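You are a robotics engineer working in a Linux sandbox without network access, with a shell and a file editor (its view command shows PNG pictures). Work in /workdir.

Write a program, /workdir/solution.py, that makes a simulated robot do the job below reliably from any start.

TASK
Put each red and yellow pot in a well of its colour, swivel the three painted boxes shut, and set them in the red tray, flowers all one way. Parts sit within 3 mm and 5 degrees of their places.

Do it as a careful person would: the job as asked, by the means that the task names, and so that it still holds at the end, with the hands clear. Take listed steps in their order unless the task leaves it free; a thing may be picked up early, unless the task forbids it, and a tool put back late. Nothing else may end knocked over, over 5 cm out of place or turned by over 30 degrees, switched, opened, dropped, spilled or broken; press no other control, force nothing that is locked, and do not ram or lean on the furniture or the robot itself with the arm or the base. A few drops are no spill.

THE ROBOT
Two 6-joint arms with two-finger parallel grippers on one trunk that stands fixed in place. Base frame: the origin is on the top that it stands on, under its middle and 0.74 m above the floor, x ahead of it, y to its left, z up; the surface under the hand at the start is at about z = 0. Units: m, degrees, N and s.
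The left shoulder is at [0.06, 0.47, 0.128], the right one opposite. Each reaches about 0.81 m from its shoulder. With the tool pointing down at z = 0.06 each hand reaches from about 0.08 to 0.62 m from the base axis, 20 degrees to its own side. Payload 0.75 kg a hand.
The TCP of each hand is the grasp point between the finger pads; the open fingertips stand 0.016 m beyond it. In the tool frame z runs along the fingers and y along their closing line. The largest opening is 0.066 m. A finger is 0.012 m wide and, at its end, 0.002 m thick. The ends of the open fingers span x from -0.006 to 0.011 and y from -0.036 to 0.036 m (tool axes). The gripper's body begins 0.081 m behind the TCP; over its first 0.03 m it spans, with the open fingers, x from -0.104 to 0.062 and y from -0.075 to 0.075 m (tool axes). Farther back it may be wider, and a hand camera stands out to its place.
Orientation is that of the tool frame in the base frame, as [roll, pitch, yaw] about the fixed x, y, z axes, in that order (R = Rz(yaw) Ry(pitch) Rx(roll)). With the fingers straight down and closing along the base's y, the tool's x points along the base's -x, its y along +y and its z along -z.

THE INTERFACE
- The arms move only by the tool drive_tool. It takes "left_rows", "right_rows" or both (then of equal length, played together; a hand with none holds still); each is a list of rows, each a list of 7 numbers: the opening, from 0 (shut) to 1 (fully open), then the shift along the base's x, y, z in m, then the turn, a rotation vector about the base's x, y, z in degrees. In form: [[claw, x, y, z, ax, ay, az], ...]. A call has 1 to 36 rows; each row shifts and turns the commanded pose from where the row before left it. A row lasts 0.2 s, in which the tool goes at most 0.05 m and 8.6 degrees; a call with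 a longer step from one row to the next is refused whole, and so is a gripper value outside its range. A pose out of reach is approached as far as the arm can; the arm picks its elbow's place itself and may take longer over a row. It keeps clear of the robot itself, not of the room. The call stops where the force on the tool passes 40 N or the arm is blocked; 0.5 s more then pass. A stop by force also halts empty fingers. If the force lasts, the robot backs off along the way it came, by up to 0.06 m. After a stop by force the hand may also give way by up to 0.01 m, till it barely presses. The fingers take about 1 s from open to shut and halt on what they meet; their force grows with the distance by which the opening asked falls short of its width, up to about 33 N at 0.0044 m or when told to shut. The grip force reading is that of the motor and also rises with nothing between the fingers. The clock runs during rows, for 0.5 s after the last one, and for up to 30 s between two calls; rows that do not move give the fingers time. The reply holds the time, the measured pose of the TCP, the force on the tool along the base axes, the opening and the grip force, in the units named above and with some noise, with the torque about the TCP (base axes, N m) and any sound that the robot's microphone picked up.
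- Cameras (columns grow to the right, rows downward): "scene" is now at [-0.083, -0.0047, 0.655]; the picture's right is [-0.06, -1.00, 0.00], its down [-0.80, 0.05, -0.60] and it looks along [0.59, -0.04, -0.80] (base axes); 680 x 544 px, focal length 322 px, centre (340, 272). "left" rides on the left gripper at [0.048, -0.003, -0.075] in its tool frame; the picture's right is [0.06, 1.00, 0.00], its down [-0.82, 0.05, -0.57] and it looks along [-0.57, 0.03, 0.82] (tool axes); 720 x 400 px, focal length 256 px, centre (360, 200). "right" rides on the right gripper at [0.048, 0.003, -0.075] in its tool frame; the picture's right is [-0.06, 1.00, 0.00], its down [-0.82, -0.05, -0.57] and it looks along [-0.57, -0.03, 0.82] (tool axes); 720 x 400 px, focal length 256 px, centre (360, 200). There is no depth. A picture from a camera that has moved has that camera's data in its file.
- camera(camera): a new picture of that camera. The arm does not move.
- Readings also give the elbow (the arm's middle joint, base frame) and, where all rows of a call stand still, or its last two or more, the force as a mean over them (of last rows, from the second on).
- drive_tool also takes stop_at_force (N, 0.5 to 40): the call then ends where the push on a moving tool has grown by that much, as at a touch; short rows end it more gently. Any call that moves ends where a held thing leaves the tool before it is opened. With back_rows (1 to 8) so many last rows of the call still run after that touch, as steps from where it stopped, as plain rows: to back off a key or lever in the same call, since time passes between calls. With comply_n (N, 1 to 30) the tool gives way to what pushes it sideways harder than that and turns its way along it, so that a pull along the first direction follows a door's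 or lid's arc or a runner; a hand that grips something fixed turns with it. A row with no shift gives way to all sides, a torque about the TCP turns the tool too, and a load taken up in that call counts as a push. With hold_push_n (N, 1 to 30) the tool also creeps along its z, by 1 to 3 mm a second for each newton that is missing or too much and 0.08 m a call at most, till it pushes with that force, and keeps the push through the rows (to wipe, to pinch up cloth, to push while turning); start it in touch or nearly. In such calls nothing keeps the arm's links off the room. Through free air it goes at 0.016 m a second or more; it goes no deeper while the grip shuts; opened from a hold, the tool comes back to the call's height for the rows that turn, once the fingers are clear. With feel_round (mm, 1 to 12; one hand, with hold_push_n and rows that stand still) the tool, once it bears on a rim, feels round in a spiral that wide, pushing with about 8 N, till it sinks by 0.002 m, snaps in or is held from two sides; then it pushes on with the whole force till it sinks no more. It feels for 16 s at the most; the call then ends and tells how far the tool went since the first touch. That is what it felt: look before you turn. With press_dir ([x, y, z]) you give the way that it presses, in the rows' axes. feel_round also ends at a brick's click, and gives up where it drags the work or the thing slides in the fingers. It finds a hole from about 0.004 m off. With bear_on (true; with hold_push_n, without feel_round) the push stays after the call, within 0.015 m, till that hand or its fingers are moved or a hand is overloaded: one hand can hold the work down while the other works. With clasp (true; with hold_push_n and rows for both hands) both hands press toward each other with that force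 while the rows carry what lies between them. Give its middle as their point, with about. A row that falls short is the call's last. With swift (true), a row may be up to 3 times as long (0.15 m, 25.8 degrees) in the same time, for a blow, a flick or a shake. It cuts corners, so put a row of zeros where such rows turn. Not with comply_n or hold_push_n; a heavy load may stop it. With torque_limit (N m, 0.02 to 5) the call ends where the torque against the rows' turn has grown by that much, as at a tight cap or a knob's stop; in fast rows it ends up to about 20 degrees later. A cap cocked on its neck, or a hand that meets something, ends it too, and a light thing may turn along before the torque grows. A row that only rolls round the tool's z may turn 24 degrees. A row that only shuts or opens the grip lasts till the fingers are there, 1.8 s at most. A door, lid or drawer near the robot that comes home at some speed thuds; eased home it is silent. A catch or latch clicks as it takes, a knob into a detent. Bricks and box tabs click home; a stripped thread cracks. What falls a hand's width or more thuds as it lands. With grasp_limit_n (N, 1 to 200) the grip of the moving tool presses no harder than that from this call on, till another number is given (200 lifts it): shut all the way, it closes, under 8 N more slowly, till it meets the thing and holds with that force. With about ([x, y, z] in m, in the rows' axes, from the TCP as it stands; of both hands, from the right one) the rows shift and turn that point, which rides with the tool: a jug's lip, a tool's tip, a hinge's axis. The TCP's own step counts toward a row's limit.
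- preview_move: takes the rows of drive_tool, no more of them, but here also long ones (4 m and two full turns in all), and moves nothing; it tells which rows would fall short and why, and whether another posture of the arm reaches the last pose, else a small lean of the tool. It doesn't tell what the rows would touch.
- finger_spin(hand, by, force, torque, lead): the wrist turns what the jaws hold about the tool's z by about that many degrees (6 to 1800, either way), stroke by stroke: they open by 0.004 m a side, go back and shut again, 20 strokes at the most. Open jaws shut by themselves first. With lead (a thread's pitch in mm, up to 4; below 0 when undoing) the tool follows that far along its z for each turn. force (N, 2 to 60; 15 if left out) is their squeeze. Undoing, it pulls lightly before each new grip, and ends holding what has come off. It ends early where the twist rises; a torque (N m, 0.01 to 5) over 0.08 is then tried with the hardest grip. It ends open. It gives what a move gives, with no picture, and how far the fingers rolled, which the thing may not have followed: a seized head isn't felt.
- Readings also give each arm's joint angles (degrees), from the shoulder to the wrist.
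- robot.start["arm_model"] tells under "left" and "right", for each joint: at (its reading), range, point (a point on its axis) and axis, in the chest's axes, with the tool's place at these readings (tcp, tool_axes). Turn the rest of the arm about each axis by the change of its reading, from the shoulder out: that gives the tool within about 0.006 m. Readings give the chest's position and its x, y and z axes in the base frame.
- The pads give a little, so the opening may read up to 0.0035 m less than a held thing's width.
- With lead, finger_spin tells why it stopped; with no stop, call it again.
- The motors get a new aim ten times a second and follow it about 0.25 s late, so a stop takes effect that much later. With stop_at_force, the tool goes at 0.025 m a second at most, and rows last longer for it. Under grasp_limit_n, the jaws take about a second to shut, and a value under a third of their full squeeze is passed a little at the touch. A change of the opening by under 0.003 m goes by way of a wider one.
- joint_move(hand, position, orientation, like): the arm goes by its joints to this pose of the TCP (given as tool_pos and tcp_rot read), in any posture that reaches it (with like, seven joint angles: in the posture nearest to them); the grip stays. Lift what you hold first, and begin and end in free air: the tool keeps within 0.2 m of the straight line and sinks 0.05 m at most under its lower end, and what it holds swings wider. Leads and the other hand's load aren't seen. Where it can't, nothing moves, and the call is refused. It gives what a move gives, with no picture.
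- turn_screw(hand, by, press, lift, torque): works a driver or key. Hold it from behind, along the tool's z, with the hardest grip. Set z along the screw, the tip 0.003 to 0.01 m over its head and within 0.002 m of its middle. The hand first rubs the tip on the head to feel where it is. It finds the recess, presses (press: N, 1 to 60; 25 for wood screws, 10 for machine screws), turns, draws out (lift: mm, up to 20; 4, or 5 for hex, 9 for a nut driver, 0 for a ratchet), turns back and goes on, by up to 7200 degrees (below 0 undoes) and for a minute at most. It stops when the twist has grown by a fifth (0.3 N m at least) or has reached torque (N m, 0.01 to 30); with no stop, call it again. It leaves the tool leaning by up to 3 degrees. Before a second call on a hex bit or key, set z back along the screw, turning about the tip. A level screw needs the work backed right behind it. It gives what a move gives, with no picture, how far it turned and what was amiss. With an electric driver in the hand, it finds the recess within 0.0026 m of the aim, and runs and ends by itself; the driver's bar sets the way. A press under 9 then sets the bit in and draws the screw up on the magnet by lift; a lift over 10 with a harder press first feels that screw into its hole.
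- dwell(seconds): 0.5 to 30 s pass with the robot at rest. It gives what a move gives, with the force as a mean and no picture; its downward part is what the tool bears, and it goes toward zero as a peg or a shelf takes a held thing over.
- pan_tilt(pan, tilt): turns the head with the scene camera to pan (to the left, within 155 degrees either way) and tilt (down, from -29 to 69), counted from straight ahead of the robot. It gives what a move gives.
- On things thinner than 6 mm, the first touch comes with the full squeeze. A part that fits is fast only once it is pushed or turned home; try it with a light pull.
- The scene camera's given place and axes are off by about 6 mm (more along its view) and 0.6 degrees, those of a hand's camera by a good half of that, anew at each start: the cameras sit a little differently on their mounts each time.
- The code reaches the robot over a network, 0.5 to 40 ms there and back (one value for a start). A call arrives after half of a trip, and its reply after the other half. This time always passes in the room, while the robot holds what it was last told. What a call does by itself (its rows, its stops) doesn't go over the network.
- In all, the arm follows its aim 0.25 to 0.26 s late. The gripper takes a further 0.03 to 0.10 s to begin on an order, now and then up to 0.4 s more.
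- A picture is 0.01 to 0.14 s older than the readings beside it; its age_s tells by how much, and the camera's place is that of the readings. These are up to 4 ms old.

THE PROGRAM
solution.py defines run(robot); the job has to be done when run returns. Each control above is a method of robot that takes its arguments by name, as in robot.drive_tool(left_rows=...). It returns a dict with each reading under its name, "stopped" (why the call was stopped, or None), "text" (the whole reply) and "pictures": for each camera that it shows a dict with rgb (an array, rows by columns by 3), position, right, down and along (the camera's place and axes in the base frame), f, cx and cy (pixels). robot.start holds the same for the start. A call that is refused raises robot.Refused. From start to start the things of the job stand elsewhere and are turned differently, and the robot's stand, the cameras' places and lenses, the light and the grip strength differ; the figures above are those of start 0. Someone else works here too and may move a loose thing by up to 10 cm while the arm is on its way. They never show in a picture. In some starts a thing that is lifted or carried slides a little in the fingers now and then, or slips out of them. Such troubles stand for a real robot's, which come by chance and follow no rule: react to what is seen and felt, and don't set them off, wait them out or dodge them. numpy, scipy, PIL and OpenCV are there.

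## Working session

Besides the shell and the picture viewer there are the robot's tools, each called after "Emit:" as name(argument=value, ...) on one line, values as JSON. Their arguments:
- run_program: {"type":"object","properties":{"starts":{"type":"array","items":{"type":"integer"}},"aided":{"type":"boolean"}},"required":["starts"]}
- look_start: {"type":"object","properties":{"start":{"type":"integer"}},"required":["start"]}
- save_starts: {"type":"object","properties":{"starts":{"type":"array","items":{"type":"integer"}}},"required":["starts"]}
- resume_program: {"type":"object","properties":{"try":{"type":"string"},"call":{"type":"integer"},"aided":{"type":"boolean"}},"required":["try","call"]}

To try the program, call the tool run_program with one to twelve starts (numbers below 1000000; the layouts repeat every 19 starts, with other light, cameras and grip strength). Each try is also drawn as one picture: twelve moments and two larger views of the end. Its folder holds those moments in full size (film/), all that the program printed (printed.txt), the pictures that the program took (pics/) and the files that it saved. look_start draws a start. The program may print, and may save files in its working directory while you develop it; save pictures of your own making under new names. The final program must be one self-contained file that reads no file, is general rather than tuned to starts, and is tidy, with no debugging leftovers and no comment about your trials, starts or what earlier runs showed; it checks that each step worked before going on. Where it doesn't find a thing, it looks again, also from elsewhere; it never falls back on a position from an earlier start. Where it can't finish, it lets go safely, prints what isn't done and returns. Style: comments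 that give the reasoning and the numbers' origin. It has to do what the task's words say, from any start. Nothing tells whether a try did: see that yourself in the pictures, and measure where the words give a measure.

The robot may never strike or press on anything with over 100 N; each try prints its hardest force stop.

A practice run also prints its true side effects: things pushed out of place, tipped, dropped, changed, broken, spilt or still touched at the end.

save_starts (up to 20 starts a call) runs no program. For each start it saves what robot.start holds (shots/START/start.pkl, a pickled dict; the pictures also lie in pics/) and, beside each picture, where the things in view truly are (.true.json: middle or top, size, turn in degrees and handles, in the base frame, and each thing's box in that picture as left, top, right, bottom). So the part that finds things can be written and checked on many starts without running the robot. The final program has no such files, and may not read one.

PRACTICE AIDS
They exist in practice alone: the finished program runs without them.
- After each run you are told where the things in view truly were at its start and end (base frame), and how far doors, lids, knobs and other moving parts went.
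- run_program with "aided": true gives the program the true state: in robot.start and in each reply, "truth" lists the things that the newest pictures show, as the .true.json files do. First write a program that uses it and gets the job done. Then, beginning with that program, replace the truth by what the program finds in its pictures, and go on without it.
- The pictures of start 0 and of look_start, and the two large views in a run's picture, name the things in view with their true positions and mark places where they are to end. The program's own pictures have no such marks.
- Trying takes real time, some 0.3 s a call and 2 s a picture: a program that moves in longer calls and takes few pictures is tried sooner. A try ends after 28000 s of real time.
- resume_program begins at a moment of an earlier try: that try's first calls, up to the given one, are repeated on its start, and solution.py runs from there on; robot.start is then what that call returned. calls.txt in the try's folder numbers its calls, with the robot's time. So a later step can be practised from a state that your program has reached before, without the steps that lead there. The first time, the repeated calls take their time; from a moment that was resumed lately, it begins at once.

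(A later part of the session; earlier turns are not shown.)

```bash
cd /workdir/runs; cut -c1-220 008_start2/log.txt | head -70; ls 008_start2/d
```

```text
    0 travel left [260.1 470.  250. ] yaw -0 z 0.250 bow 0.00 room 0.105
    6   drive 15 [-2.3 -1.   0.7] [-0.2  0.8 -0.4 -0.1  0.1 -0.5] sag [ 0.  -1.   0.7 -0.  -1.   0. ]
    6 travel right [ 260.1 -470.   250. ] yaw -0 z 0.250 bow 0.00 room 0.105
    9   drive 12 [-1.8  1.   1.5] [ 0.   0.9 -0.3 -0.3  0.2 -0.3] sag [-0.1 -0.9  0.5  0.1 -0.8 -0.1]
    9 SURVEY #1 cpu 2 b(180,208,-94,l131|0.99 0.66) b(158,-275,5,l130|0.97 0.65) b(482,283,-135,l130|0.93 0.58) r(368,-307|1.00 0.93) r(310,-128|1.00 0.92) r(409,-20|1.00 0.89) y(91,-84|1.00 0.91) y(185,-17|1.00 0.97) y(
    9 STEP calibrate left
    9 travel left [179.9 207.9  75. ] yaw -111 z 0.251 bow 0.00 room 0.042
   15   drive 19 [ 0.4  4.  -0.2] [ 0.3  0.4 -0.4  0.1 -0.3  0.5] sag [-0.1 -0.4  0.4 -0.1 -0.9 -0.4]
   15   fit #2 box share 0.99 n 231 [178.6 215.  -91.6 130.    0.7  -1.   -1.1   0.6   0.3   0.1]
   15 offset [2.5 3.5 0. ] 2.2196297231588993
   15 travel left [179.9 207.9  75. ] yaw -20 z 0.076 bow 0.00 room 0.042
   20   drive 16 [-0.2 -0.5  1. ] [-0.   0.2 -0.  -0.   0.1  0.2] sag [ 0.1 -0.1  0.1 -0.  -1.2  0. ]
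   20   fit #3 box share 0.96 n 309 [182.8 211.9 -91.9 130.    0.4   0.4  -0.5   0.2   0.1   0.1]
   20 offset [ 4.   5.1 -0.2] 1.8822665014912505
   20 error [ 0.  -0.1 -0.1 -1.  -1.  -0.1] [-0.  -0.  -0.1] [-0.1 -0.2  0. ]
   20 travel left [260.1 470.  250. ] yaw -0 z 0.250 bow 0.00 room 0.044
   23   drive 12 [ 3.7 -1.5  1.2] [-0.3 -0.6  0.6 -0.1  0.1 -0.3] sag [ 0.1  0.1  0.  -0.  -1.1  0.2]
   23 SURVEY #4 cpu 4 b(180,208,-92,l129|0.98 0.67) b(157,-275,6,l129|0.97 0.66) b(482,284,-134,l128|0.93 0.58) r(368,-307|1.00 0.92) r(310,-128|1.00 0.90) r(408,-20|1.00 0.91) y(91,-84|1.00 0.93) y(185,-17|1.00 1.00) y(
   23 STEP calibrate right
   23 travel right [ 157.4 -274.5   75. ] yaw 18 z 0.251 bow 0.00 room 0.043
   28   drive 9 [ 0.2 -1.2 -1.3] [-0.1 -0.2 -0.1  0.3  0.  -0. ] sag [-0.  -0.2  0.2 -0.1 -0.6 -0.3]
   28   fit #5 box share 0.96 n 228 [ 161.3 -276.4    7.6  128.7    4.2   -0.1    4.4    0.3    0.7    0.1]
   28 offset [-11.9  -1.9   0.7] -0.04455992168473174
   28 travel right [ 157.4 -274.5   75. ] yaw 109 z 0.079 bow 0.00 room 0.042
   32   drive 16 [-0.8 -0.4  1.6] [ 0.4  0.6 -0.2 -0.6 -0.1  1.1] sag [-0.1 -0.3  0.1  0.1 -0.6 -0.3]
   32   fit #6 box share 0.90 n 242 [ 144.4 -276.     5.9  129.9   -0.3   -0.1    0.8    0.2    0.2    0.1]
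   32 offset [-14.4  -2.5   0.1] -0.36472740185864866
   32 error [ 0.  -0.3 -0.4  4.5  3.1  0.2] [ 0.  -0.  -1.3] [-0.2 -0.1  0. ]
   32 travel right [ 260.1 -470.   250. ] yaw -0 z 0.250 bow 0.00 room 0.044
   37   drive 19 [ 2.7 -1.6 -1.7] [ 0.1 -0.9  0.3  0.4 -0.   0.1] sag [ 0.2  0.2 -0.  -0.4 -0.7  0.5]
   37 SURVEY #7 cpu 7 b(180,208,-92,l129|0.98 0.67) b(157,-275,6,l129|0.97 0.66) b(483,283,-134,l128|0.93 0.57) r(368,-307|1.00 0.92) r(310,-128|1.00 0.92) r(408,-20|1.00 0.91) y(91,-84|1.00 0.91) y(185,-17|1.00 1.00) y(
   37 STEP fill right red pot (368,-307)->(180,-272) merit 2.46 grip x0 z8 yaw 30 lean 0 open 48
   37 travel right [ 368.  -307.1   65. ] yaw 30 z 0.248 bow 0.00 room 0.048
   42   drive 9 [-2.   0.5  2.1] [-0.2  0.5 -0.2 -0.2 -0.2 -0.2] sag [ 0.3 -0.5  0.2 -0.1 -0.7  0.6]
   42   fit #8 red pot share 0.91 n 64 [ 362.7 -302.1   -0.2    0.    -0.4   -0.2    0.1    0.4    0.5    5.2]
   42 offset [-5.2  5.3  0.4] -0.28494453797437713
   44   drive 4 [-0.8 -1.  -0.5] [ 0.   0.1 -0.2  0.1  0.1  0. ] sag [ 0.2 -0.1  0.1 -0.2 -0.8  0.4]
   44   fit #9 red pot share 0.89 n 62 [ 362.3 -303.3   -0.4    0.    -1.4    0.1    0.1    0.2    0.1    5.4]
   46   drive 2 [-2.6 -0.6 -1.9] [-0.1  0.  -0.5 -0.   0.3 -0.3] sag [ 0.2 -0.1 -0.  -0.2 -0.8  0.4]
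   46   fit #10 red pot share 0.74 n 52 [ 362.4 -303.5   -0.8    0.    -0.3   -0.3    0.     0.2    0.1    5.4]
   47   drive 1 [-1.8  0.2 -0.9] [-0.2  0.  -0.2 -0.   0.  -0. ] sag [ 0.1 -0.1 -0.2 -0.2 -0.7  0.3]
   48 gripped red pot 0.0316 [-1.5 -1.1 -1. ] [-1.5  0.   4. ]
   48 travel right [ 178.5 -272.4   66.4] yaw 6 z 0.066 bow 0.00 room 0.030
   52   drive 14 [ 1.  -0.8  2.8] [ 0.3  0.5  0.1  0.1 -0.4  0.4] sag [ 0.1 -0.1 -0.3 -0.2 -0.7  0.3]
   52   fit #11 hold red pot share 0.85 n 45 [ 0.3 -0.2  1.  -0.6  0.6  0.   0. ]
   52   fit #11 box share 0.94 n 103 [ 143.6 -276.8    5.5  128.6   -0.6   -0.1   -0.     0.4    0.5    0.2]
   52 offset [-13.6  -2.2   0.4] -0.5221435259851654
   54   drive 4 [ 0.3  0.8 -0. ] [-0.3 -0.1  0.1  0.4  0.1 -0.4] sag [ 0.3  0.3 -0.2 -0.1 -1.1  0.6]
   54   fit #12 hold red pot share 0.61 n 33 [ 0.6  0.3 -0.6 -0.9  1.  -0.   0. ]
   54   fit #12 box share 0.93 n 94 [ 143.8 -277.4    5.4  128.6    0.2   -0.1   -0.1    0.1    0.2    0.1]
   55   drive 1 [-0.7 -0.2  0.1] [-0.1 -0.   0.  -0.1 -0.2 -0.2] sag [ 0.2  0.3 -0.1  0.  -1.   0.4]
   57   drive 4 [0.2 0.2 0.2] [ 0.   0.   0.   0.  -0.  -0.1] sag [ 0.2  0.3 -0.1 -0.  -1.1  0.4]
   57 lowered [ 0.2  0.2 -0.8]
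   64   drive 4 [0.5 0.8 0.7] [-0.1  0.1  0.   0.2  0.1 -0.5] sag [ 0.2  0.3 -0.1 -0.  -1.1  0.4]
   65   drive 1 [0.6 0.7 0.8] [ 0.   0.   0.1 -0.   0.  -0. ] sag [ 0.2  0.3 -0.1 -0.  -1.1  0.4]
   65   fit #13 box share 0.00 n 0 [ 147.  -281.3    7.1  128.6    0.3   -0.1   -0.     8.     8.     5.7]
   65 TROUBLE the box is not where it was
   65 travel right [ 260.1 -470.   250. ] yaw -0 z 0.250 bow 0.00 room 0.041
   68   drive 9 [ 2.8  0.9 -0.7] [-0.  -0.3  0.1 -0.2  0.5 -0.2] sag [ 0.2  0.3 -0.1 -0.  -1.1  0.4]
   68 SURVEY #14 cpu 17 b(180,208,-94,l132|0.99 0.66) b(482,283,-135,l130|0.94 0.58) r(310,-128|1.00 0.90) r(408,-20|1.00 0.91) y(91,-84|1.00 0.91) y(185,-17|1.00 0.99) y(224,-354|1.00 0.99) t(305,35,0|0.99 0.73)
001.jpg
001.pkl
002.jpg
002.pkl
003.jpg
003.pkl
004.jpg
004.pkl
005.jpg
005.pkl
006.jpg
006.pkl
007.jpg
007.pkl
008.jpg
008.pkl
009.jpg
009.pkl
010.jpg
010.pkl
011.jpg
011.pkl
012.jpg
012.pkl
013.jpg
013.pkl
014.jpg
014.pkl
```

View /workdir/runs/008_start2/film.png

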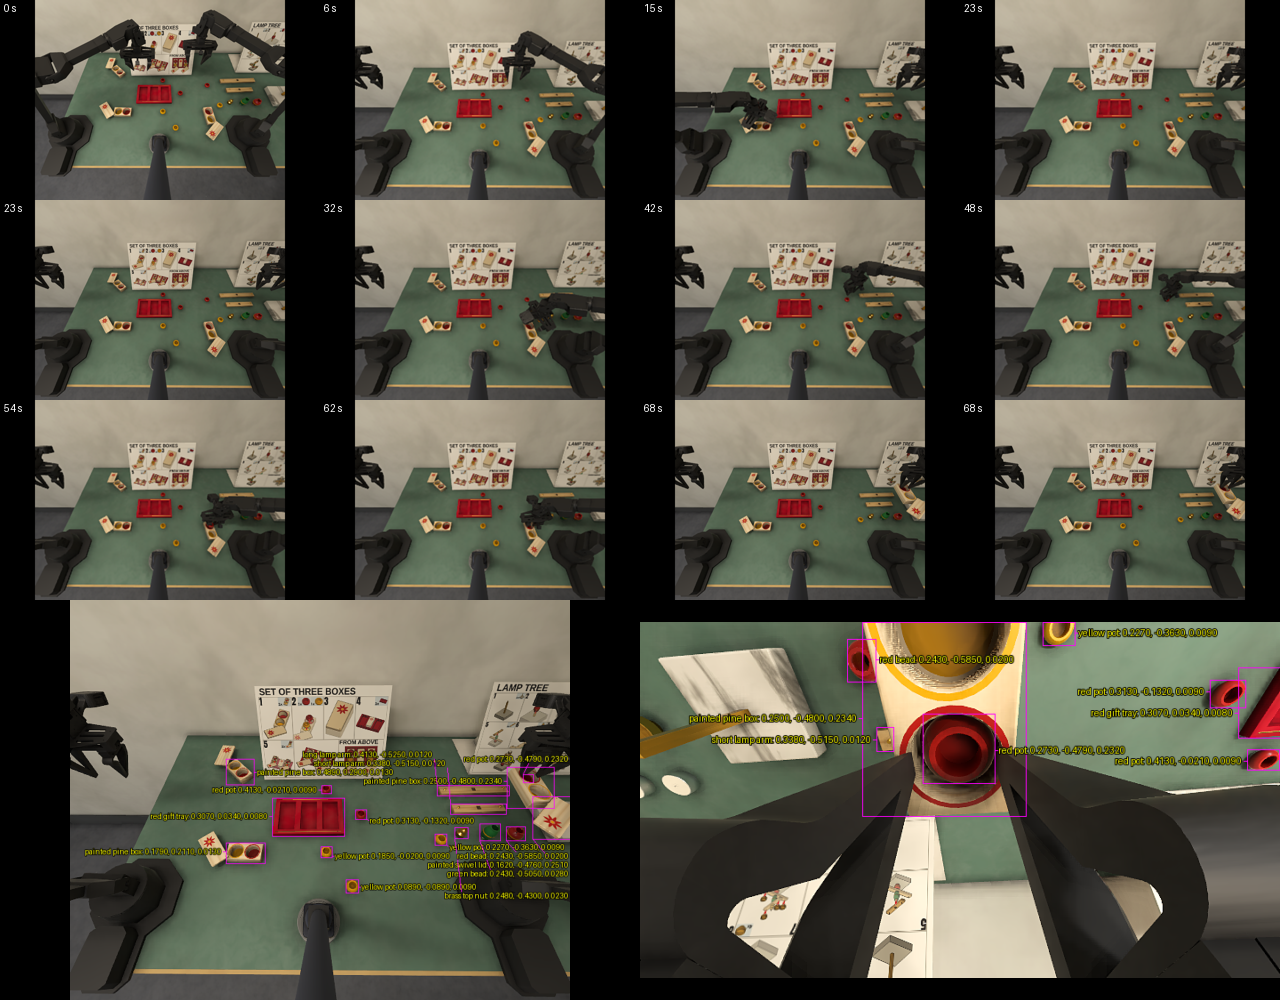

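```bash
cd /workdir/runs; sed -n 22,36p 008_start2/calls.txt | cut -c1-200; grep -v "drive " 008_start7/log.txt | cut -c1-170 | sed -n 14,100p
```

```text
22 45.8 s camera
23 47.0 s drive_tool
24 48.2 s drive_tool
25 51.9 s drive_tool
26 51.9 s camera
27 53.8 s drive_tool
28 53.8 s camera
29 55.1 s drive_tool
30 56.9 s drive_tool
31 62.4 s drive_tool
32 64.2 s drive_tool
33 65.3 s drive_tool
34 65.3 s camera
35 68.2 s drive_tool
36 68.2 s camera
   22 STEP calibrate right
   22 travel right [ 401.9 -190.2   75. ] yaw -7 z 0.252 bow 0.00 room 0.042
   28   fit #5 box share 0.83 n 237 [ 404.9 -189.7  -60.6  130.2    0.2   -3.8   -1.7    0.2    0.1    0.1]
   28 offset [  9.  -13.    0.4] -2.245336130911115
   28 travel right [ 401.9 -190.2   75. ] yaw 85 z 0.075 bow 0.00 room 0.038
   32   fit #6 box share 0.87 n 248 [ 410.6 -203.   -59.4  130.1   -0.4   -0.2   -0.4    0.2    0.1    0.1]
   32 offset [  9.9 -12.6   0.2] -2.2841428840397557
   32 error [ 0.   0.   0.  -4.2  0.8  0.1] [ 0.  -0.  -0.1] [0.2 0.1 0. ]
   32 travel right [ 259.8 -470.   250. ] yaw -0 z 0.250 bow 0.00 room 0.040
   36 SURVEY #7 cpu 8 b(201,324,-118,l131|0.95 0.78) b(402,-190,-56,l127|0.94 0.67) b(429,306,114,l127|0.83 0.65) r(144,-296|1.00 0.97) r(121,-198|1.00 0.94) r(297,-143|0
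   36 STEP fill right red pot (144,-296)->(415,-209) merit 2.44 grip x0 z8 yaw 60 lean 0 open 48
   36 travel right [ 144.5 -295.5   65. ] yaw 60 z 0.253 bow 0.00 room 0.046
   43   fit #8 red pot share 0.97 n 68 [ 149.2 -301.7   -1.3    0.     1.4    0.1   -0.1    0.4    0.4    5.5]
   43 offset [ 4.6 -6.3 -1.4] -1.2184315029837363
   44   fit #9 red pot share 0.94 n 66 [ 149.6 -301.4   -1.6    0.    -0.3    0.2   -0.1    0.2    0.2    5.4]
   47   fit #10 red pot share 0.99 n 71 [ 149.3 -301.3   -0.6    0.    -0.5    0.4   -0.2    0.1    0.1    5.3]
   48 gripped red pot 0.0318 [-0.9 -0.4  0.2] [-0.9 -0.   5.2]
   48 travel right [ 415.3 -209.5   67.5] yaw 123 z 0.068 bow 0.00 room 0.027
   53   fit #11 hold red pot share 0.89 n 49 [ 0.7 -0.2 -0.1 -0.5  1.   0.   0. ]
   53   fit #11 box share 0.82 n 153 [ 411.9 -202.2  -59.5  127.1   -0.3    0.2    0.     0.3    0.1    0.1]
   53 offset [  9.7 -12.4   0.2] -2.972821565942992
   55   fit #12 hold red pot share 0.62 n 34 [-0.8  0.1  0.7 -0.3 -1.9  0.   0. ]
   55   fit #12 box share 0.86 n 196 [ 412.4 -201.3  -59.3  130.2    0.1   -0.6    0.1    0.1    0.1    0.1]
   60 lowered [ 0.2  0.3 -2.3]
   68   fit #13 box share 0.89 n 304 [ 419.3 -212.4  -59.8  129.8   -0.2   -0.    -0.1    0.1    0.1    0.1]
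   68   fit #13 red pot share 1.00 n 24 [ 429.7 -229.5    0.     0.     4.2    1.1   -1.1    2.7    2.5    5.7]
   68 in well [-2.   1.9 -4.2] 1.5790408886483345
   68 TROUBLE the red pot is not seen to stand in its well
   68 travel right [ 259.8 -470.   250. ] yaw -0 z 0.250 bow 0.00 room 0.031
   74 SURVEY #14 cpu 13 b(201,324,-119,l130|0.96 0.76) b(411,-199,-57,l127|0.94 0.67) b(429,306,114,l127|0.84 0.64) r(121,-198|1.00 0.93) r(297,-143|0.97 0.92) y(71,-76|1
   74 STEP fill right yellow pot (535,-227)->(398,-180) merit 2.33 grip x0 z8 yaw 0 lean 0 open 48
   74 travel right [ 534.7 -227.    65. ] yaw -0 z 0.252 bow 0.00 room 0.040
   81   fit #15 yellow pot share 1.00 n 65 [ 545.1 -248.3   -1.5    0.     0.4   -0.1   -0.1    0.4    0.4    5.4]
   81 offset [ 10.3 -21.2  -0.5] -1.364990177207762
   83   fit #16 yellow pot share 0.00 n 0 [ 545.  -248.2   -1.5    0.     0.     0.     0.     8.     8.     5.7]
   83 TROUBLE the yellow pot is not where it was
   83 travel right [ 259.8 -470.   250. ] yaw -0 z 0.250 bow 0.00 room 0.031
   87 SURVEY #17 cpu 16 b(201,324,-118,l130|0.95 0.77) b(411,-199,-57,l127|0.93 0.66) b(429,306,114,l127|0.84 0.64) r(121,-198|1.00 0.94) r(297,-143|0.98 0.93) y(71,-76|1
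   87 STEP fill right yellow pot (483,-169)->(398,-180) merit 2.37 grip x0 z8 yaw 60 lean 0 open 48
   87 travel right [ 483.2 -169.4   65. ] yaw 60 z 0.254 bow 0.00 room 0.039
   94   fit #18 yellow pot share 1.00 n 70 [ 489.1 -185.9   -0.3    0.    -0.8    0.1   -0.     0.4    0.3    5.4]
   94 offset [  5.9 -16.6   0.8] -0.3461976329849387
   96   fit #19 yellow pot share 0.99 n 69 [ 489.5 -185.    -0.3    0.    -0.1    0.2   -0.1    0.1    0.2    5.4]
   98   fit #20 yellow pot share 0.93 n 67 [ 489.4 -185.5   -0.3    0.     0.1    0.3   -0.1    0.1    0.1    5. ]
   99 gripped yellow pot 0.0313 [-0.6 -0.1 -0.3] [-0.6 -0.   4.7]
   99 travel right [ 397.7 -179.2   67. ] yaw -42 z 0.067 bow 0.00 room 0.024
  104   fit #21 hold yellow pot share 0.78 n 42 [-0.5 -0.3  0.7  0.1 -0.5  0.   0. ]
  104   fit #21 box share 0.93 n 112 [ 418.7 -213.3  -59.8  129.6    0.1    0.    -0.1    0.3    0.2    0.1]
  104 offset [  8.  -14.7  -0. ] -3.206049702264519
  106   fit #22 hold yellow pot share 0.80 n 43 [ 0.5  0.  -0.6  0.   0.9 -0.   0. ]
  106   fit #22 box share 0.91 n 138 [ 419.2 -213.1  -59.8  129.5   -0.2    0.1   -0.1    0.1    0.1    0.1]
  109 lowered [0.5 0.5 0.9]
  113   fit #23 box share 0.95 n 249 [ 418.6 -213.2  -59.5  129.6    0.1   -0.1   -0.1    0.2    0.2    0.1]
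  113   fit #23 yellow pot share 1.00 n 24 [ 409.2 -194.2   -0.     0.     3.6   -1.    -1.1    2.6    2.4    5.7]
  113 in well [ 1.3  0.1 -3.6] 1.5223230283081686
  113 travel right [ 259.8 -470.   250. ] yaw -0 z 0.250 bow 0.00 room 0.035
  117 SURVEY #24 cpu 20 b(201,324,-118,l130|0.96 0.76) b(410,-198,-56,l126Y|0.96 0.70) b(429,306,114,l127|0.83 0.65) r(121,-198|1.00 0.94) r(297,-143|0.97 0.92) y(71,-77|
  117 STEP fill right red pot (121,-198)->(423,-217) merit 1.94 grip x0 z8 yaw 75 lean 0 open 48
  117 travel right [ 121.3 -198.1   65. ] yaw 75 z 0.255 bow 0.00 room 0.048
  123   fit #25 red pot share 0.99 n 69 [ 130.1 -203.3   -0.5    0.     1.3    0.1   -0.     0.4    0.4    5.5]
  123 offset [ 8.8 -5.3 -1.3] -0.5273318784404495
  125   fit #26 red pot share 0.99 n 69 [ 130.  -202.7   -0.8    0.    -0.6    0.1   -0.     0.1    0.2    5.3]
  128   fit #27 red pot share 0.92 n 66 [ 129.9 -203.1   -1.6    0.    -0.4    0.3   -0.1    0.1    0.1    5.4]
  129 gripped red pot 0.0315 [-0.  -1.6  0.9] [ 0.  -0.   5.9]
  129 travel right [ 422.6 -217.4   68.2] yaw 125 z 0.068 bow 0.00 room 0.024
  134   fit #28 hold red pot share 0.78 n 42 [-0.2 -0.2  0.5 -0.2  0.9 -0.   0. ]
  134   fit #28 box share 0.93 n 170 [ 419.6 -211.9  -59.4  129.9   -0.5   -0.     0.1    0.2    0.1    0.2]
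  134 offset [  9.9 -13.5   0.4] -3.580816679938065
  136   fit #29 hold red pot share 0.67 n 36 [ 0.2  0.1 -0.3  0.1 -0.3  0.   0. ]
  136   fit #29 box share 0.85 n 191 [ 419.2 -212.2  -59.5  129.7    0.5   -0.1   -0.2    0.1    0.1    0.1]
  138 lowered [-0.8  0.7 -2.3]
  146   fit #30 box share 0.44 n 148 [ 428.9 -217.6  -53.7  129.4    0.3   -0.     0.3    0.2    0.3    0.1]
  146 TROUBLE the box is not where it was
  146 travel right [ 259.8 -470.   250. ] yaw -0 z 0.250 bow 0.00 room 0.030
  151 SURVEY #31 cpu 23 b(201,324,-118,l130|0.96 0.78) b(423,-206,-52,l129Y|0.97 0.61) b(433,308,111,l129|0.89 0.60) r(297,-143|0.97 0.92) y(71,-76|1.00 0.91) y(477,4|0.9
  151 STEP fill right red pot (297,-143)->(438,-224) merit 1.91 grip x0 z8 yaw 15 lean 0 open 48
  151 travel right [ 296.6 -143.5   65. ] yaw 15 z 0.253 bow 0.00 room 0.032
  157   fit #32 red pot share 0.97 n 68 [ 307.3 -154.9   -1.9    0.     0.7   -0.    -0.1    0.4    0.4    5.1]
  157 offset [ 10.6 -11.4  -0.7] -1.8254140291467524
  159   fit #33 red pot share 0.97 n 68 [ 307.1 -154.3   -2.6    0.     0.1   -0.     0.     0.2    0.1    5.4]
  162   fit #34 red pot share 0.88 n 63 [ 307.2 -154.5   -2.7    0.    -0.9   -0.1    0.1    0.2    0.1    5.3]
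  163 gripped red pot 0.0321 [ 0.5  0.2 -1.4] [0.5 0.  3.6]
  163 travel right [ 437.9 -224.6   65.9] yaw -51 z 0.066 bow 0.00 room 0.016
  167   fit #35 hold red pot share 0.81 n 44 [ 0.9 -0.4 -0.5  0.7  1.5  0.   0. ]
  167   fit #35 box share 0.29 n 32 [ 434.9 -226.4  -53.7  129.3   -0.     0.    -0.     0.3    0.3    0.3]
  167 TROUBLE the box is not where it was
  167 travel right [ 308.4 -153.9   50.8] yaw 12 z 0.064 bow 0.00 room 0.016
```

```bash
cd /workdir; cat > dev/m.py <<'E'
# mosaic of debug pictures: m.py RUNDIR n n n ...
import sys,cv2,numpy as np
d=sys.argv[1]; ims=[]
for n in sys.argv[2:]:
    im=cv2.imread(f'/workdir/runs/{d}/d/{int(n):03d}.jpg')
    if im.shape[0]!=400:
        im=im[130:530]; im=np.hstack([im,np.zeros((400,40,3),np.uint8)])
    ims.append(im)
if len(ims)%2 and len(ims)>1: ims.append(np.zeros_like(ims[0]))
cv2.imwrite('/workdir/v/a.png',ims[0] if len(ims)==1 else np.vstack([np.hstack(ims[i:i+2]) for i in range(0,len(ims),2)]))
E
python3 dev/m.py 008_start7 10 12 13 22 30 35
```

```text
(no output)
```

View /workdir/v/a.png

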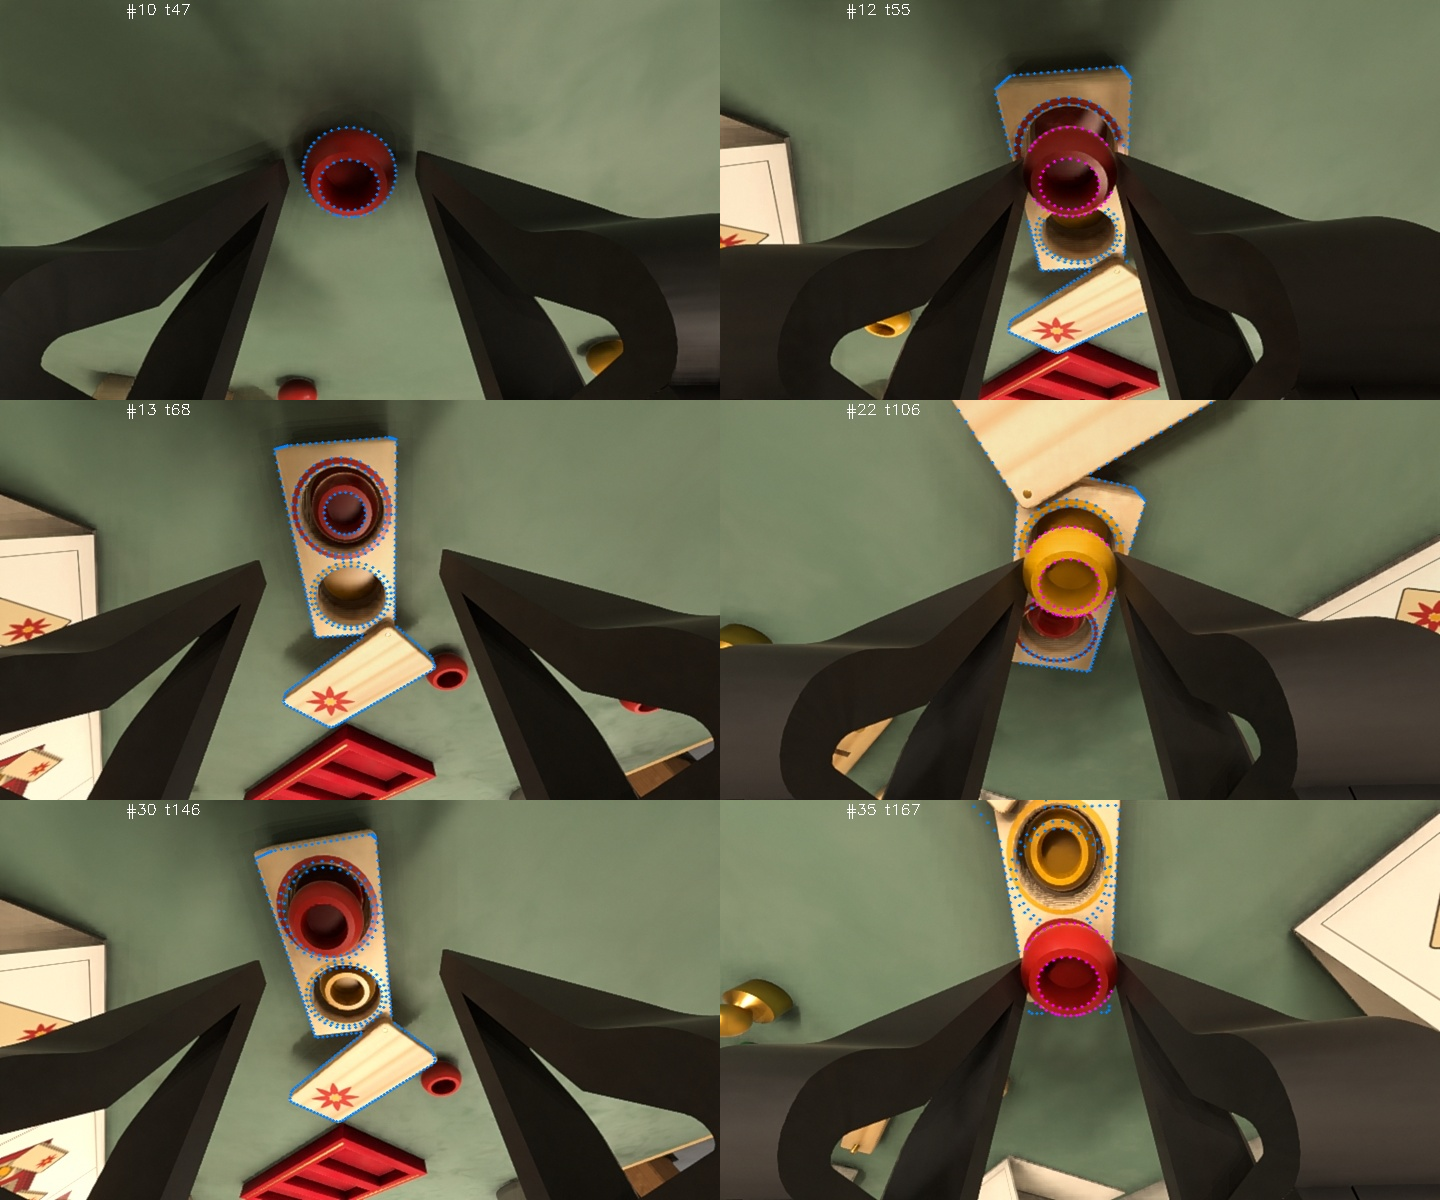

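```bash
cd /workdir/runs; grep -n -B14 -A12 "slipped" 008_start7/log.txt | cut -c1-200; grep -c gripped 008_start7/log.txt; grep gripped 008_start7/log.txt | cut -c1-100 | awk '{print $1,$5}' | tr '\n' ';'
```

```text
157-  181   drive 16 [ 1.  -1.   3.6] [ 0.2  0.1  0.6  0.1 -0.2  0.2] sag [ 0.1 -0.5 -0.2 -0.2 -0.8 -0. ]
158-  181 SURVEY #37 cpu 27 b(201,324,-118,l130|0.95 0.76) b(423,-206,-52,l129Y|0.97 0.65) b(429,306,114,l127|0.83 0.64) r(297,-143|1.00 0.94) y(71,-76|1.00 0.93) y(477,4|0.96 0.89) t(284,88,-12|1.00 
159-  181 STEP fill right red pot (297,-143)->(437,-224) merit 1.91 grip x0 z8 yaw 15 lean 0 open 48
160-  181 travel right [ 297.2 -142.8   65. ] yaw 15 z 0.254 bow 0.00 room 0.032
161-  188   drive 14 [-2.  -1.9 -1.7] [-0.1  0.2 -0.6 -0.   0.2  0.1] sag [ 0.2 -0.4  0.3 -0.1 -1.   0.1]
162-  188   fit #38 red pot share 1.00 n 70 [ 308.1 -154.3   -2.5    0.     0.6   -0.    -0.     0.4    0.4    5.2]
163-  188 offset [ 10.8 -11.4  -0.6] -2.575535620338053
164-  190   drive 4 [-0.7 -0.4 -0.1] [-0.1  0.1 -0.1  0.1 -0.  -0.1] sag [ 0.2 -0.3 -0.2 -0.2 -0.8  0.2]
165-  190   fit #39 red pot share 0.96 n 67 [ 308.4 -153.8   -2.5    0.    -0.1    0.     0.1    0.2    0.1    5.3]
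166-  191   drive 2 [-0.7  0.4  0.2] [-0.1 -0.   0.1 -0.1 -0.2 -0. ] sag [ 0.1 -0.2 -0.3 -0.1 -0.8  0.2]
167-  191   fit #40 red pot share 0.89 n 62 [ 307.9 -153.9   -1.8    0.    -0.6   -0.1    0.1    0.2    0.1    5.5]
168-  192 gripped red pot 0.032 [ 0.  -0.4 -0.4] [-0.   0.   4.6]
169-  192 travel right [ 437.5 -224.4   66.9] yaw -52 z 0.067 bow 0.00 room 0.016
170-  195 STOP right t: 194.8 | left_tool_pos: [0.2616, 0.4665, 0.2695] | left_tcp_rot: [-179.0, -0.2, 179.7] | left_wrist_force: [0.4, -0.3, -0.4] | left_moment: [-0.04, 0.0, -0.02] | left_opening: 0
171:  196 TROUBLE the red pot slipped out of the right hand
172-  196 travel right [ 259.8 -470.   250. ] yaw -0 z 0.250 bow 0.00 room 0.019
173-  200   drive 14 [-0.  -1.4  5.8] [ 0.6  0.1  1.  -0.3 -0.7  1. ] sag [ 0.1 -0.3 -0.2 -0.2 -0.9  0.2]
174-  200 SURVEY #41 cpu 29 b(201,324,-119,l131|0.95 0.77) b(423,-206,-52,l129Y|0.97 0.63) b(433,308,110,l129|0.89 0.58) r(280,-92|0.97 0.68) y(71,-76|1.00 0.93) y(477,4|0.96 0.89) t(284,88,-12|1.00 0
175-  200 STEP fill right red pot (280,-92)->(438,-224) merit 1.94 grip x0 z8 yaw 60 lean 0 open 48
176-  200 travel right [279.9 -92.3  65. ] yaw 60 z 0.256 bow 0.00 room 0.036
177-  207   drive 16 [-5.3 -0.7 -2.9] [-0.6  0.2 -0.9  0.1  0.4 -0.2] sag [ 0.6 -0.2  0.6 -0.4 -1.5  0.9]
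178-  207   fit #42 red pot share 0.66 n 46 [ 293.  -103.    -0.6    0.    -0.     0.    -0.     0.4    0.4    5.5]
179-  207 offset [ 13.1 -10.7   0. ] -0.533744638402399
180-  209   drive 4 [-2.2 -2.1 -0.3] [-0.2  0.3 -0.5  0.1 -0.1  0.3] sag [ 0.2 -0.  -0.1 -0.3 -1.1  0.7]
181-  209   fit #43 red pot share 0.64 n 45 [ 293.  -102.8   -1.     0.     0.3    0.1   -0.     0.2    0.2    5.3]
182-  210   drive 1 [ 0.2 -0.9  0.1] [-0.   0.   0.   0.2 -0.2 -0.1] sag [ 0.1  0.1 -0.3 -0.2 -1.2  0.8]
183-  211   drive 2 [-1.4 -0.7 -0.8] [-0.1  0.  -0.2  0.   0.   0.1] sag [ 0.1  0.1 -0.3 -0.2 -1.2  0.8]
21
48 0.0318;99 0.0313;129 0.0315;163 0.0321;192 0.032;243 0.0315;405 0.0316;505 0.0316;553 0.0314;719 0.0312;770 0.0316;832 0.0314;883 0.0315;924 0.0317;959 0.0314;997 0.0314;1038 0.0314;1073 0.0312;1108 0.0313;1197 0.0313;1266 0.0315;
```

```bash
cd /workdir; python3 dev/m.py 008_start7 41 42 43 44; grep -v "drive " runs/008_start7/log.txt | cut -c1-150 | sed -n 128,175p
```

```text
  224   fit #46 red pot share 0.66 n 46 [ 292.8 -102.6   -0.5    0.    -0.1    0.    -0.     0.4    0.4    5.6]
  224 offset [ 12.6 -10.4   0.1] -0.37669797550156
  225   fit #47 red pot share 0.59 n 41 [ 292.8 -102.9   -0.     0.     0.7    0.     0.     0.2    0.2    5.3]
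  225 TROUBLE the red pot is not where it was
  225 travel right [ 259.8 -470.   250. ] yaw -0 z 0.250 bow 0.00 room 0.019
  230 SURVEY #48 cpu 36 b(201,324,-118,l130|0.95 0.77) b(423,-206,-52,l129Y|0.97 0.63) b(429,306,114,l126|0.83 0.64) r(280,-92|0.97 0.69) y(71,-76|1.0
  230 STEP fill right red pot (280,-92)->(438,-224) merit 1.94 grip x0 z8 yaw 60 lean 0 open 48
  230 travel right [280.1 -92.2  65. ] yaw 60 z 0.256 bow 0.00 room 0.036
  237   fit #49 red pot share 0.66 n 46 [ 292.9 -103.5   -0.6    0.    -0.1    0.    -0.     0.4    0.4    5.5]
  237 offset [ 12.8 -11.3   0.1] -0.5141080537575603
  239   fit #50 red pot share 0.66 n 46 [ 292.9 -102.9   -1.2    0.     0.5    0.     0.     0.2    0.2    5.2]
  241   fit #51 red pot share 0.64 n 46 [ 292.9 -102.4   -1.2    0.     0.9    0.1   -0.1    0.1    0.1    5. ]
  243 gripped red pot 0.0315 [-1.   1.4 -0.6] [-1.   0.   4.4]
  243 travel right [ 437.  -223.3   66.7] yaw -52 z 0.067 bow 0.00 room 0.017
  248   fit #52 hold red pot share 0.33 n 17 [ 0.1 -0.1  0.   1.2 -1.6  0.   0. ]
  248   fit #52 box share 0.92 n 109 [ 430.3 -220.   -53.7  129.3   -0.2   -0.1    0.     0.3    0.3    0.2]
  248 offset [  6.9 -13.8   0.2] -2.1109998986365173
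  250   fit #53 hold red pot share 0.38 n 19 [ 12.    1.6 -14.6   4.9  -0.9  -0.1   0. ]
  250   fit #53 box share 0.96 n 103 [ 430.3 -220.   -53.7  129.3    0.1   -0.1   -0.1    0.1    0.1    0.1]
  253 lowered [4.2 0.1 8.7]
  253 TROUBLE the red pot did not enter its well
  253 travel right [ 292.4 -103.3   52.1] yaw 59 z 0.052 bow 0.00 room 0.015
  259   fit #54 hold red pot share 0.56 n 31 [-1.8 -0.6  0.1  2.1  3.3 -0.   0. ]
  262 lowered [-1.3 -0.9 -0.5]
  265 travel right [ 259.8 -470.   250. ] yaw -0 z 0.250 bow 0.00 room 0.020
  270 SURVEY #55 cpu 40 b(201,324,-118,l130|0.95 0.78) b(424,-206,-52,l129Y|0.97 0.65) b(429,306,114,l127|0.84 0.64) r(279,-95|0.97 0.71) y(71,-76|1.0
  270 STEP fill right red pot (279,-95)->(438,-224) merit 1.94 grip x0 z8 yaw 60 lean 0 open 48
  270 travel right [278.8 -94.8  65. ] yaw 60 z 0.257 bow 0.00 room 0.036
  277   fit #56 red pot share 0.67 n 47 [ 291.7 -105.5   -0.4    0.     0.1    0.    -0.1    0.4    0.4    5.6]
  277 offset [ 12.9 -10.7  -0.1] -0.34873313897968666
  278   fit #57 red pot share 0.56 n 39 [ 292.  -104.9   -0.     0.     0.7    0.    -0.     0.2    0.2    5.3]
  278 TROUBLE the red pot is not where it was
  278 travel right [ 259.8 -470.   250. ] yaw -0 z 0.250 bow 0.00 room 0.019
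  283 SURVEY #58 cpu 43 b(201,324,-119,l131|0.96 0.78) b(424,-206,-52,l130Y|0.97 0.63) b(429,306,114,l127|0.83 0.64) r(279,-95|0.97 0.71) y(71,-76|1.0
  283 STEP fill right red pot (279,-95)->(438,-224) merit 1.94 grip x0 z8 yaw 60 lean 0 open 48
  283 travel right [278.8 -94.8  65. ] yaw 60 z 0.257 bow 0.00 room 0.036
  290   fit #59 red pot share 0.66 n 46 [ 291.7 -105.6    0.1    0.    -0.     0.    -0.     0.4    0.4    5.7]
  290 offset [ 12.9 -10.9   0. ] 0.07326270679094592
  292   fit #60 red pot share 0.63 n 44 [ 291.7 -105.    -0.7    0.     0.4    0.     0.     0.2    0.2    5.3]
  295   fit #61 red pot share 0.58 n 42 [ 291.6 -105.1    0.3    0.     0.4    0.     0.     0.1    0.2    5. ]
  295 TROUBLE the red pot is not where it was
  295 travel right [ 259.8 -470.   250. ] yaw -0 z 0.250 bow 0.00 room 0.020
  300 SURVEY #62 cpu 47 b(201,323,-119,l131|0.95 0.78) b(424,-207,-52,l130Y|0.97 0.65) b(429,306,114,l126|0.83 0.63) r(279,-95|0.97 0.71) y(71,-77|1.0
  300 STEP fill right red pot (279,-95)->(438,-225) merit 1.94 grip x0 z8 yaw 60 lean 0 open 48
  300 travel right [278.8 -94.7  65. ] yaw 60 z 0.256 bow 0.00 room 0.036
  307   fit #63 red pot share 0.66 n 46 [ 291.7 -105.6   -0.3    0.    -0.1    0.    -0.     0.4    0.4    5.7]
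  307 offset [ 12.8 -10.9   0.1] -0.3089585268707227
  309   fit #64 red pot share 0.57 n 40 [ 291.7 -105.1    0.5    0.     0.8    0.    -0.     0.2    0.2    5.4]
```

View /workdir/v/a.png

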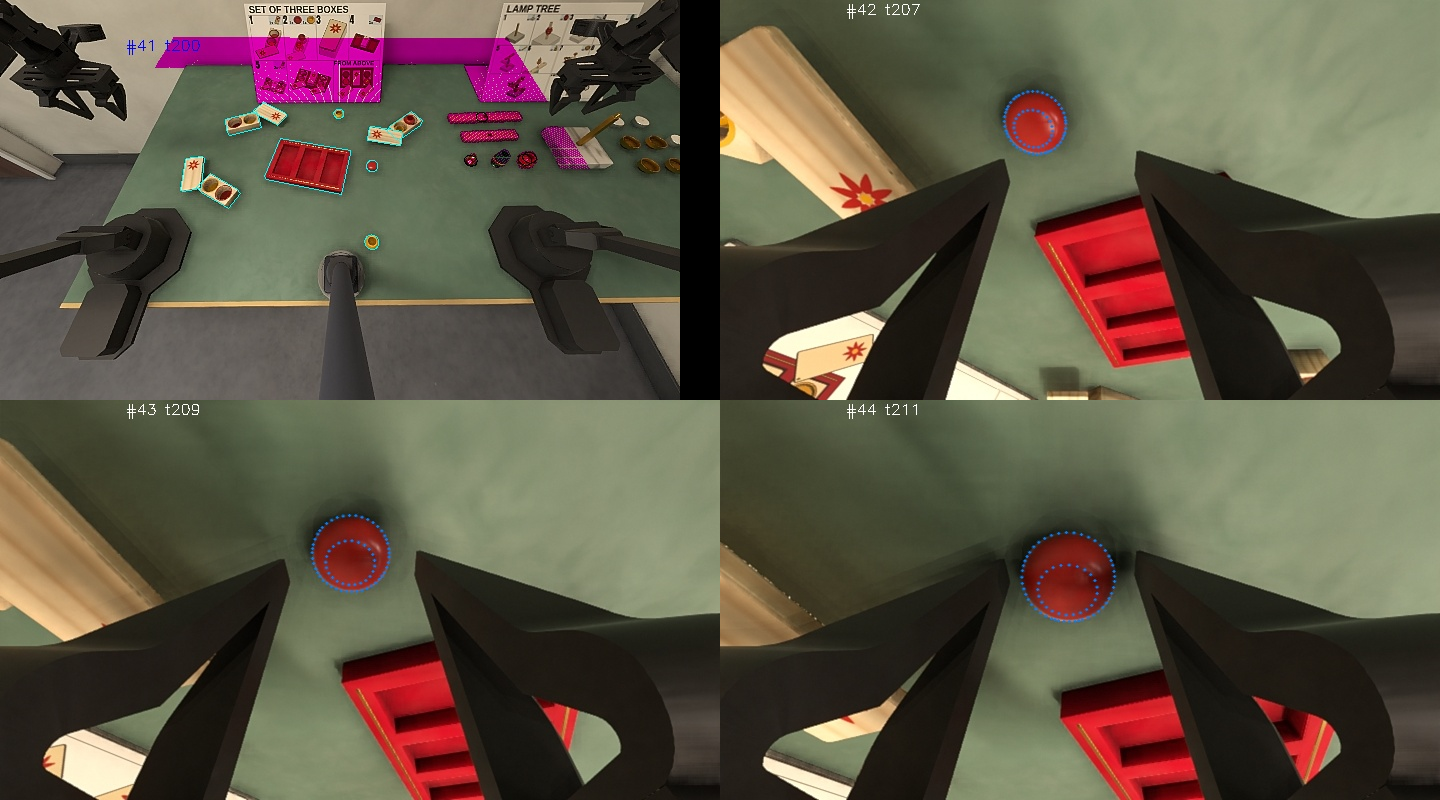

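```bash
cd /workdir; cat > dev/c.py <<'E'
# crops of raw pictures: c.py RUN:n:x0:y0:w:h ...   (scaled x2)
import sys,cv2,pickle,numpy as np
ims=[]
for a in sys.argv[1:]:
    d,n,*b=a.split(':'); x,y,w,h=map(int,b) if b else (240,0,240,240)
    r=pickle.load(open(f'/workdir/runs/{d}/d/{int(n):03d}.pkl','rb')); im=cv2.imdecode(r['png'],1)[...,::-1]
    ims.append(cv2.resize(im[y:y+h,x:x+w],(400,400),interpolation=cv2.INTER_CUBIC))
while len(ims)%3 and len(ims)>3: ims.append(np.zeros_like(ims[0]))
cv2.imwrite('/workdir/v/a.png',np.vstack([np.hstack(ims[i:i+3]) for i in range(0,len(ims),3)]))
E
python3 dev/c.py 008_start2:2 008_start2:3 008_start2:6 008_start7:6 008_start7:23 008_start7:44:270:100:160:160
```

```text
(no output)
```

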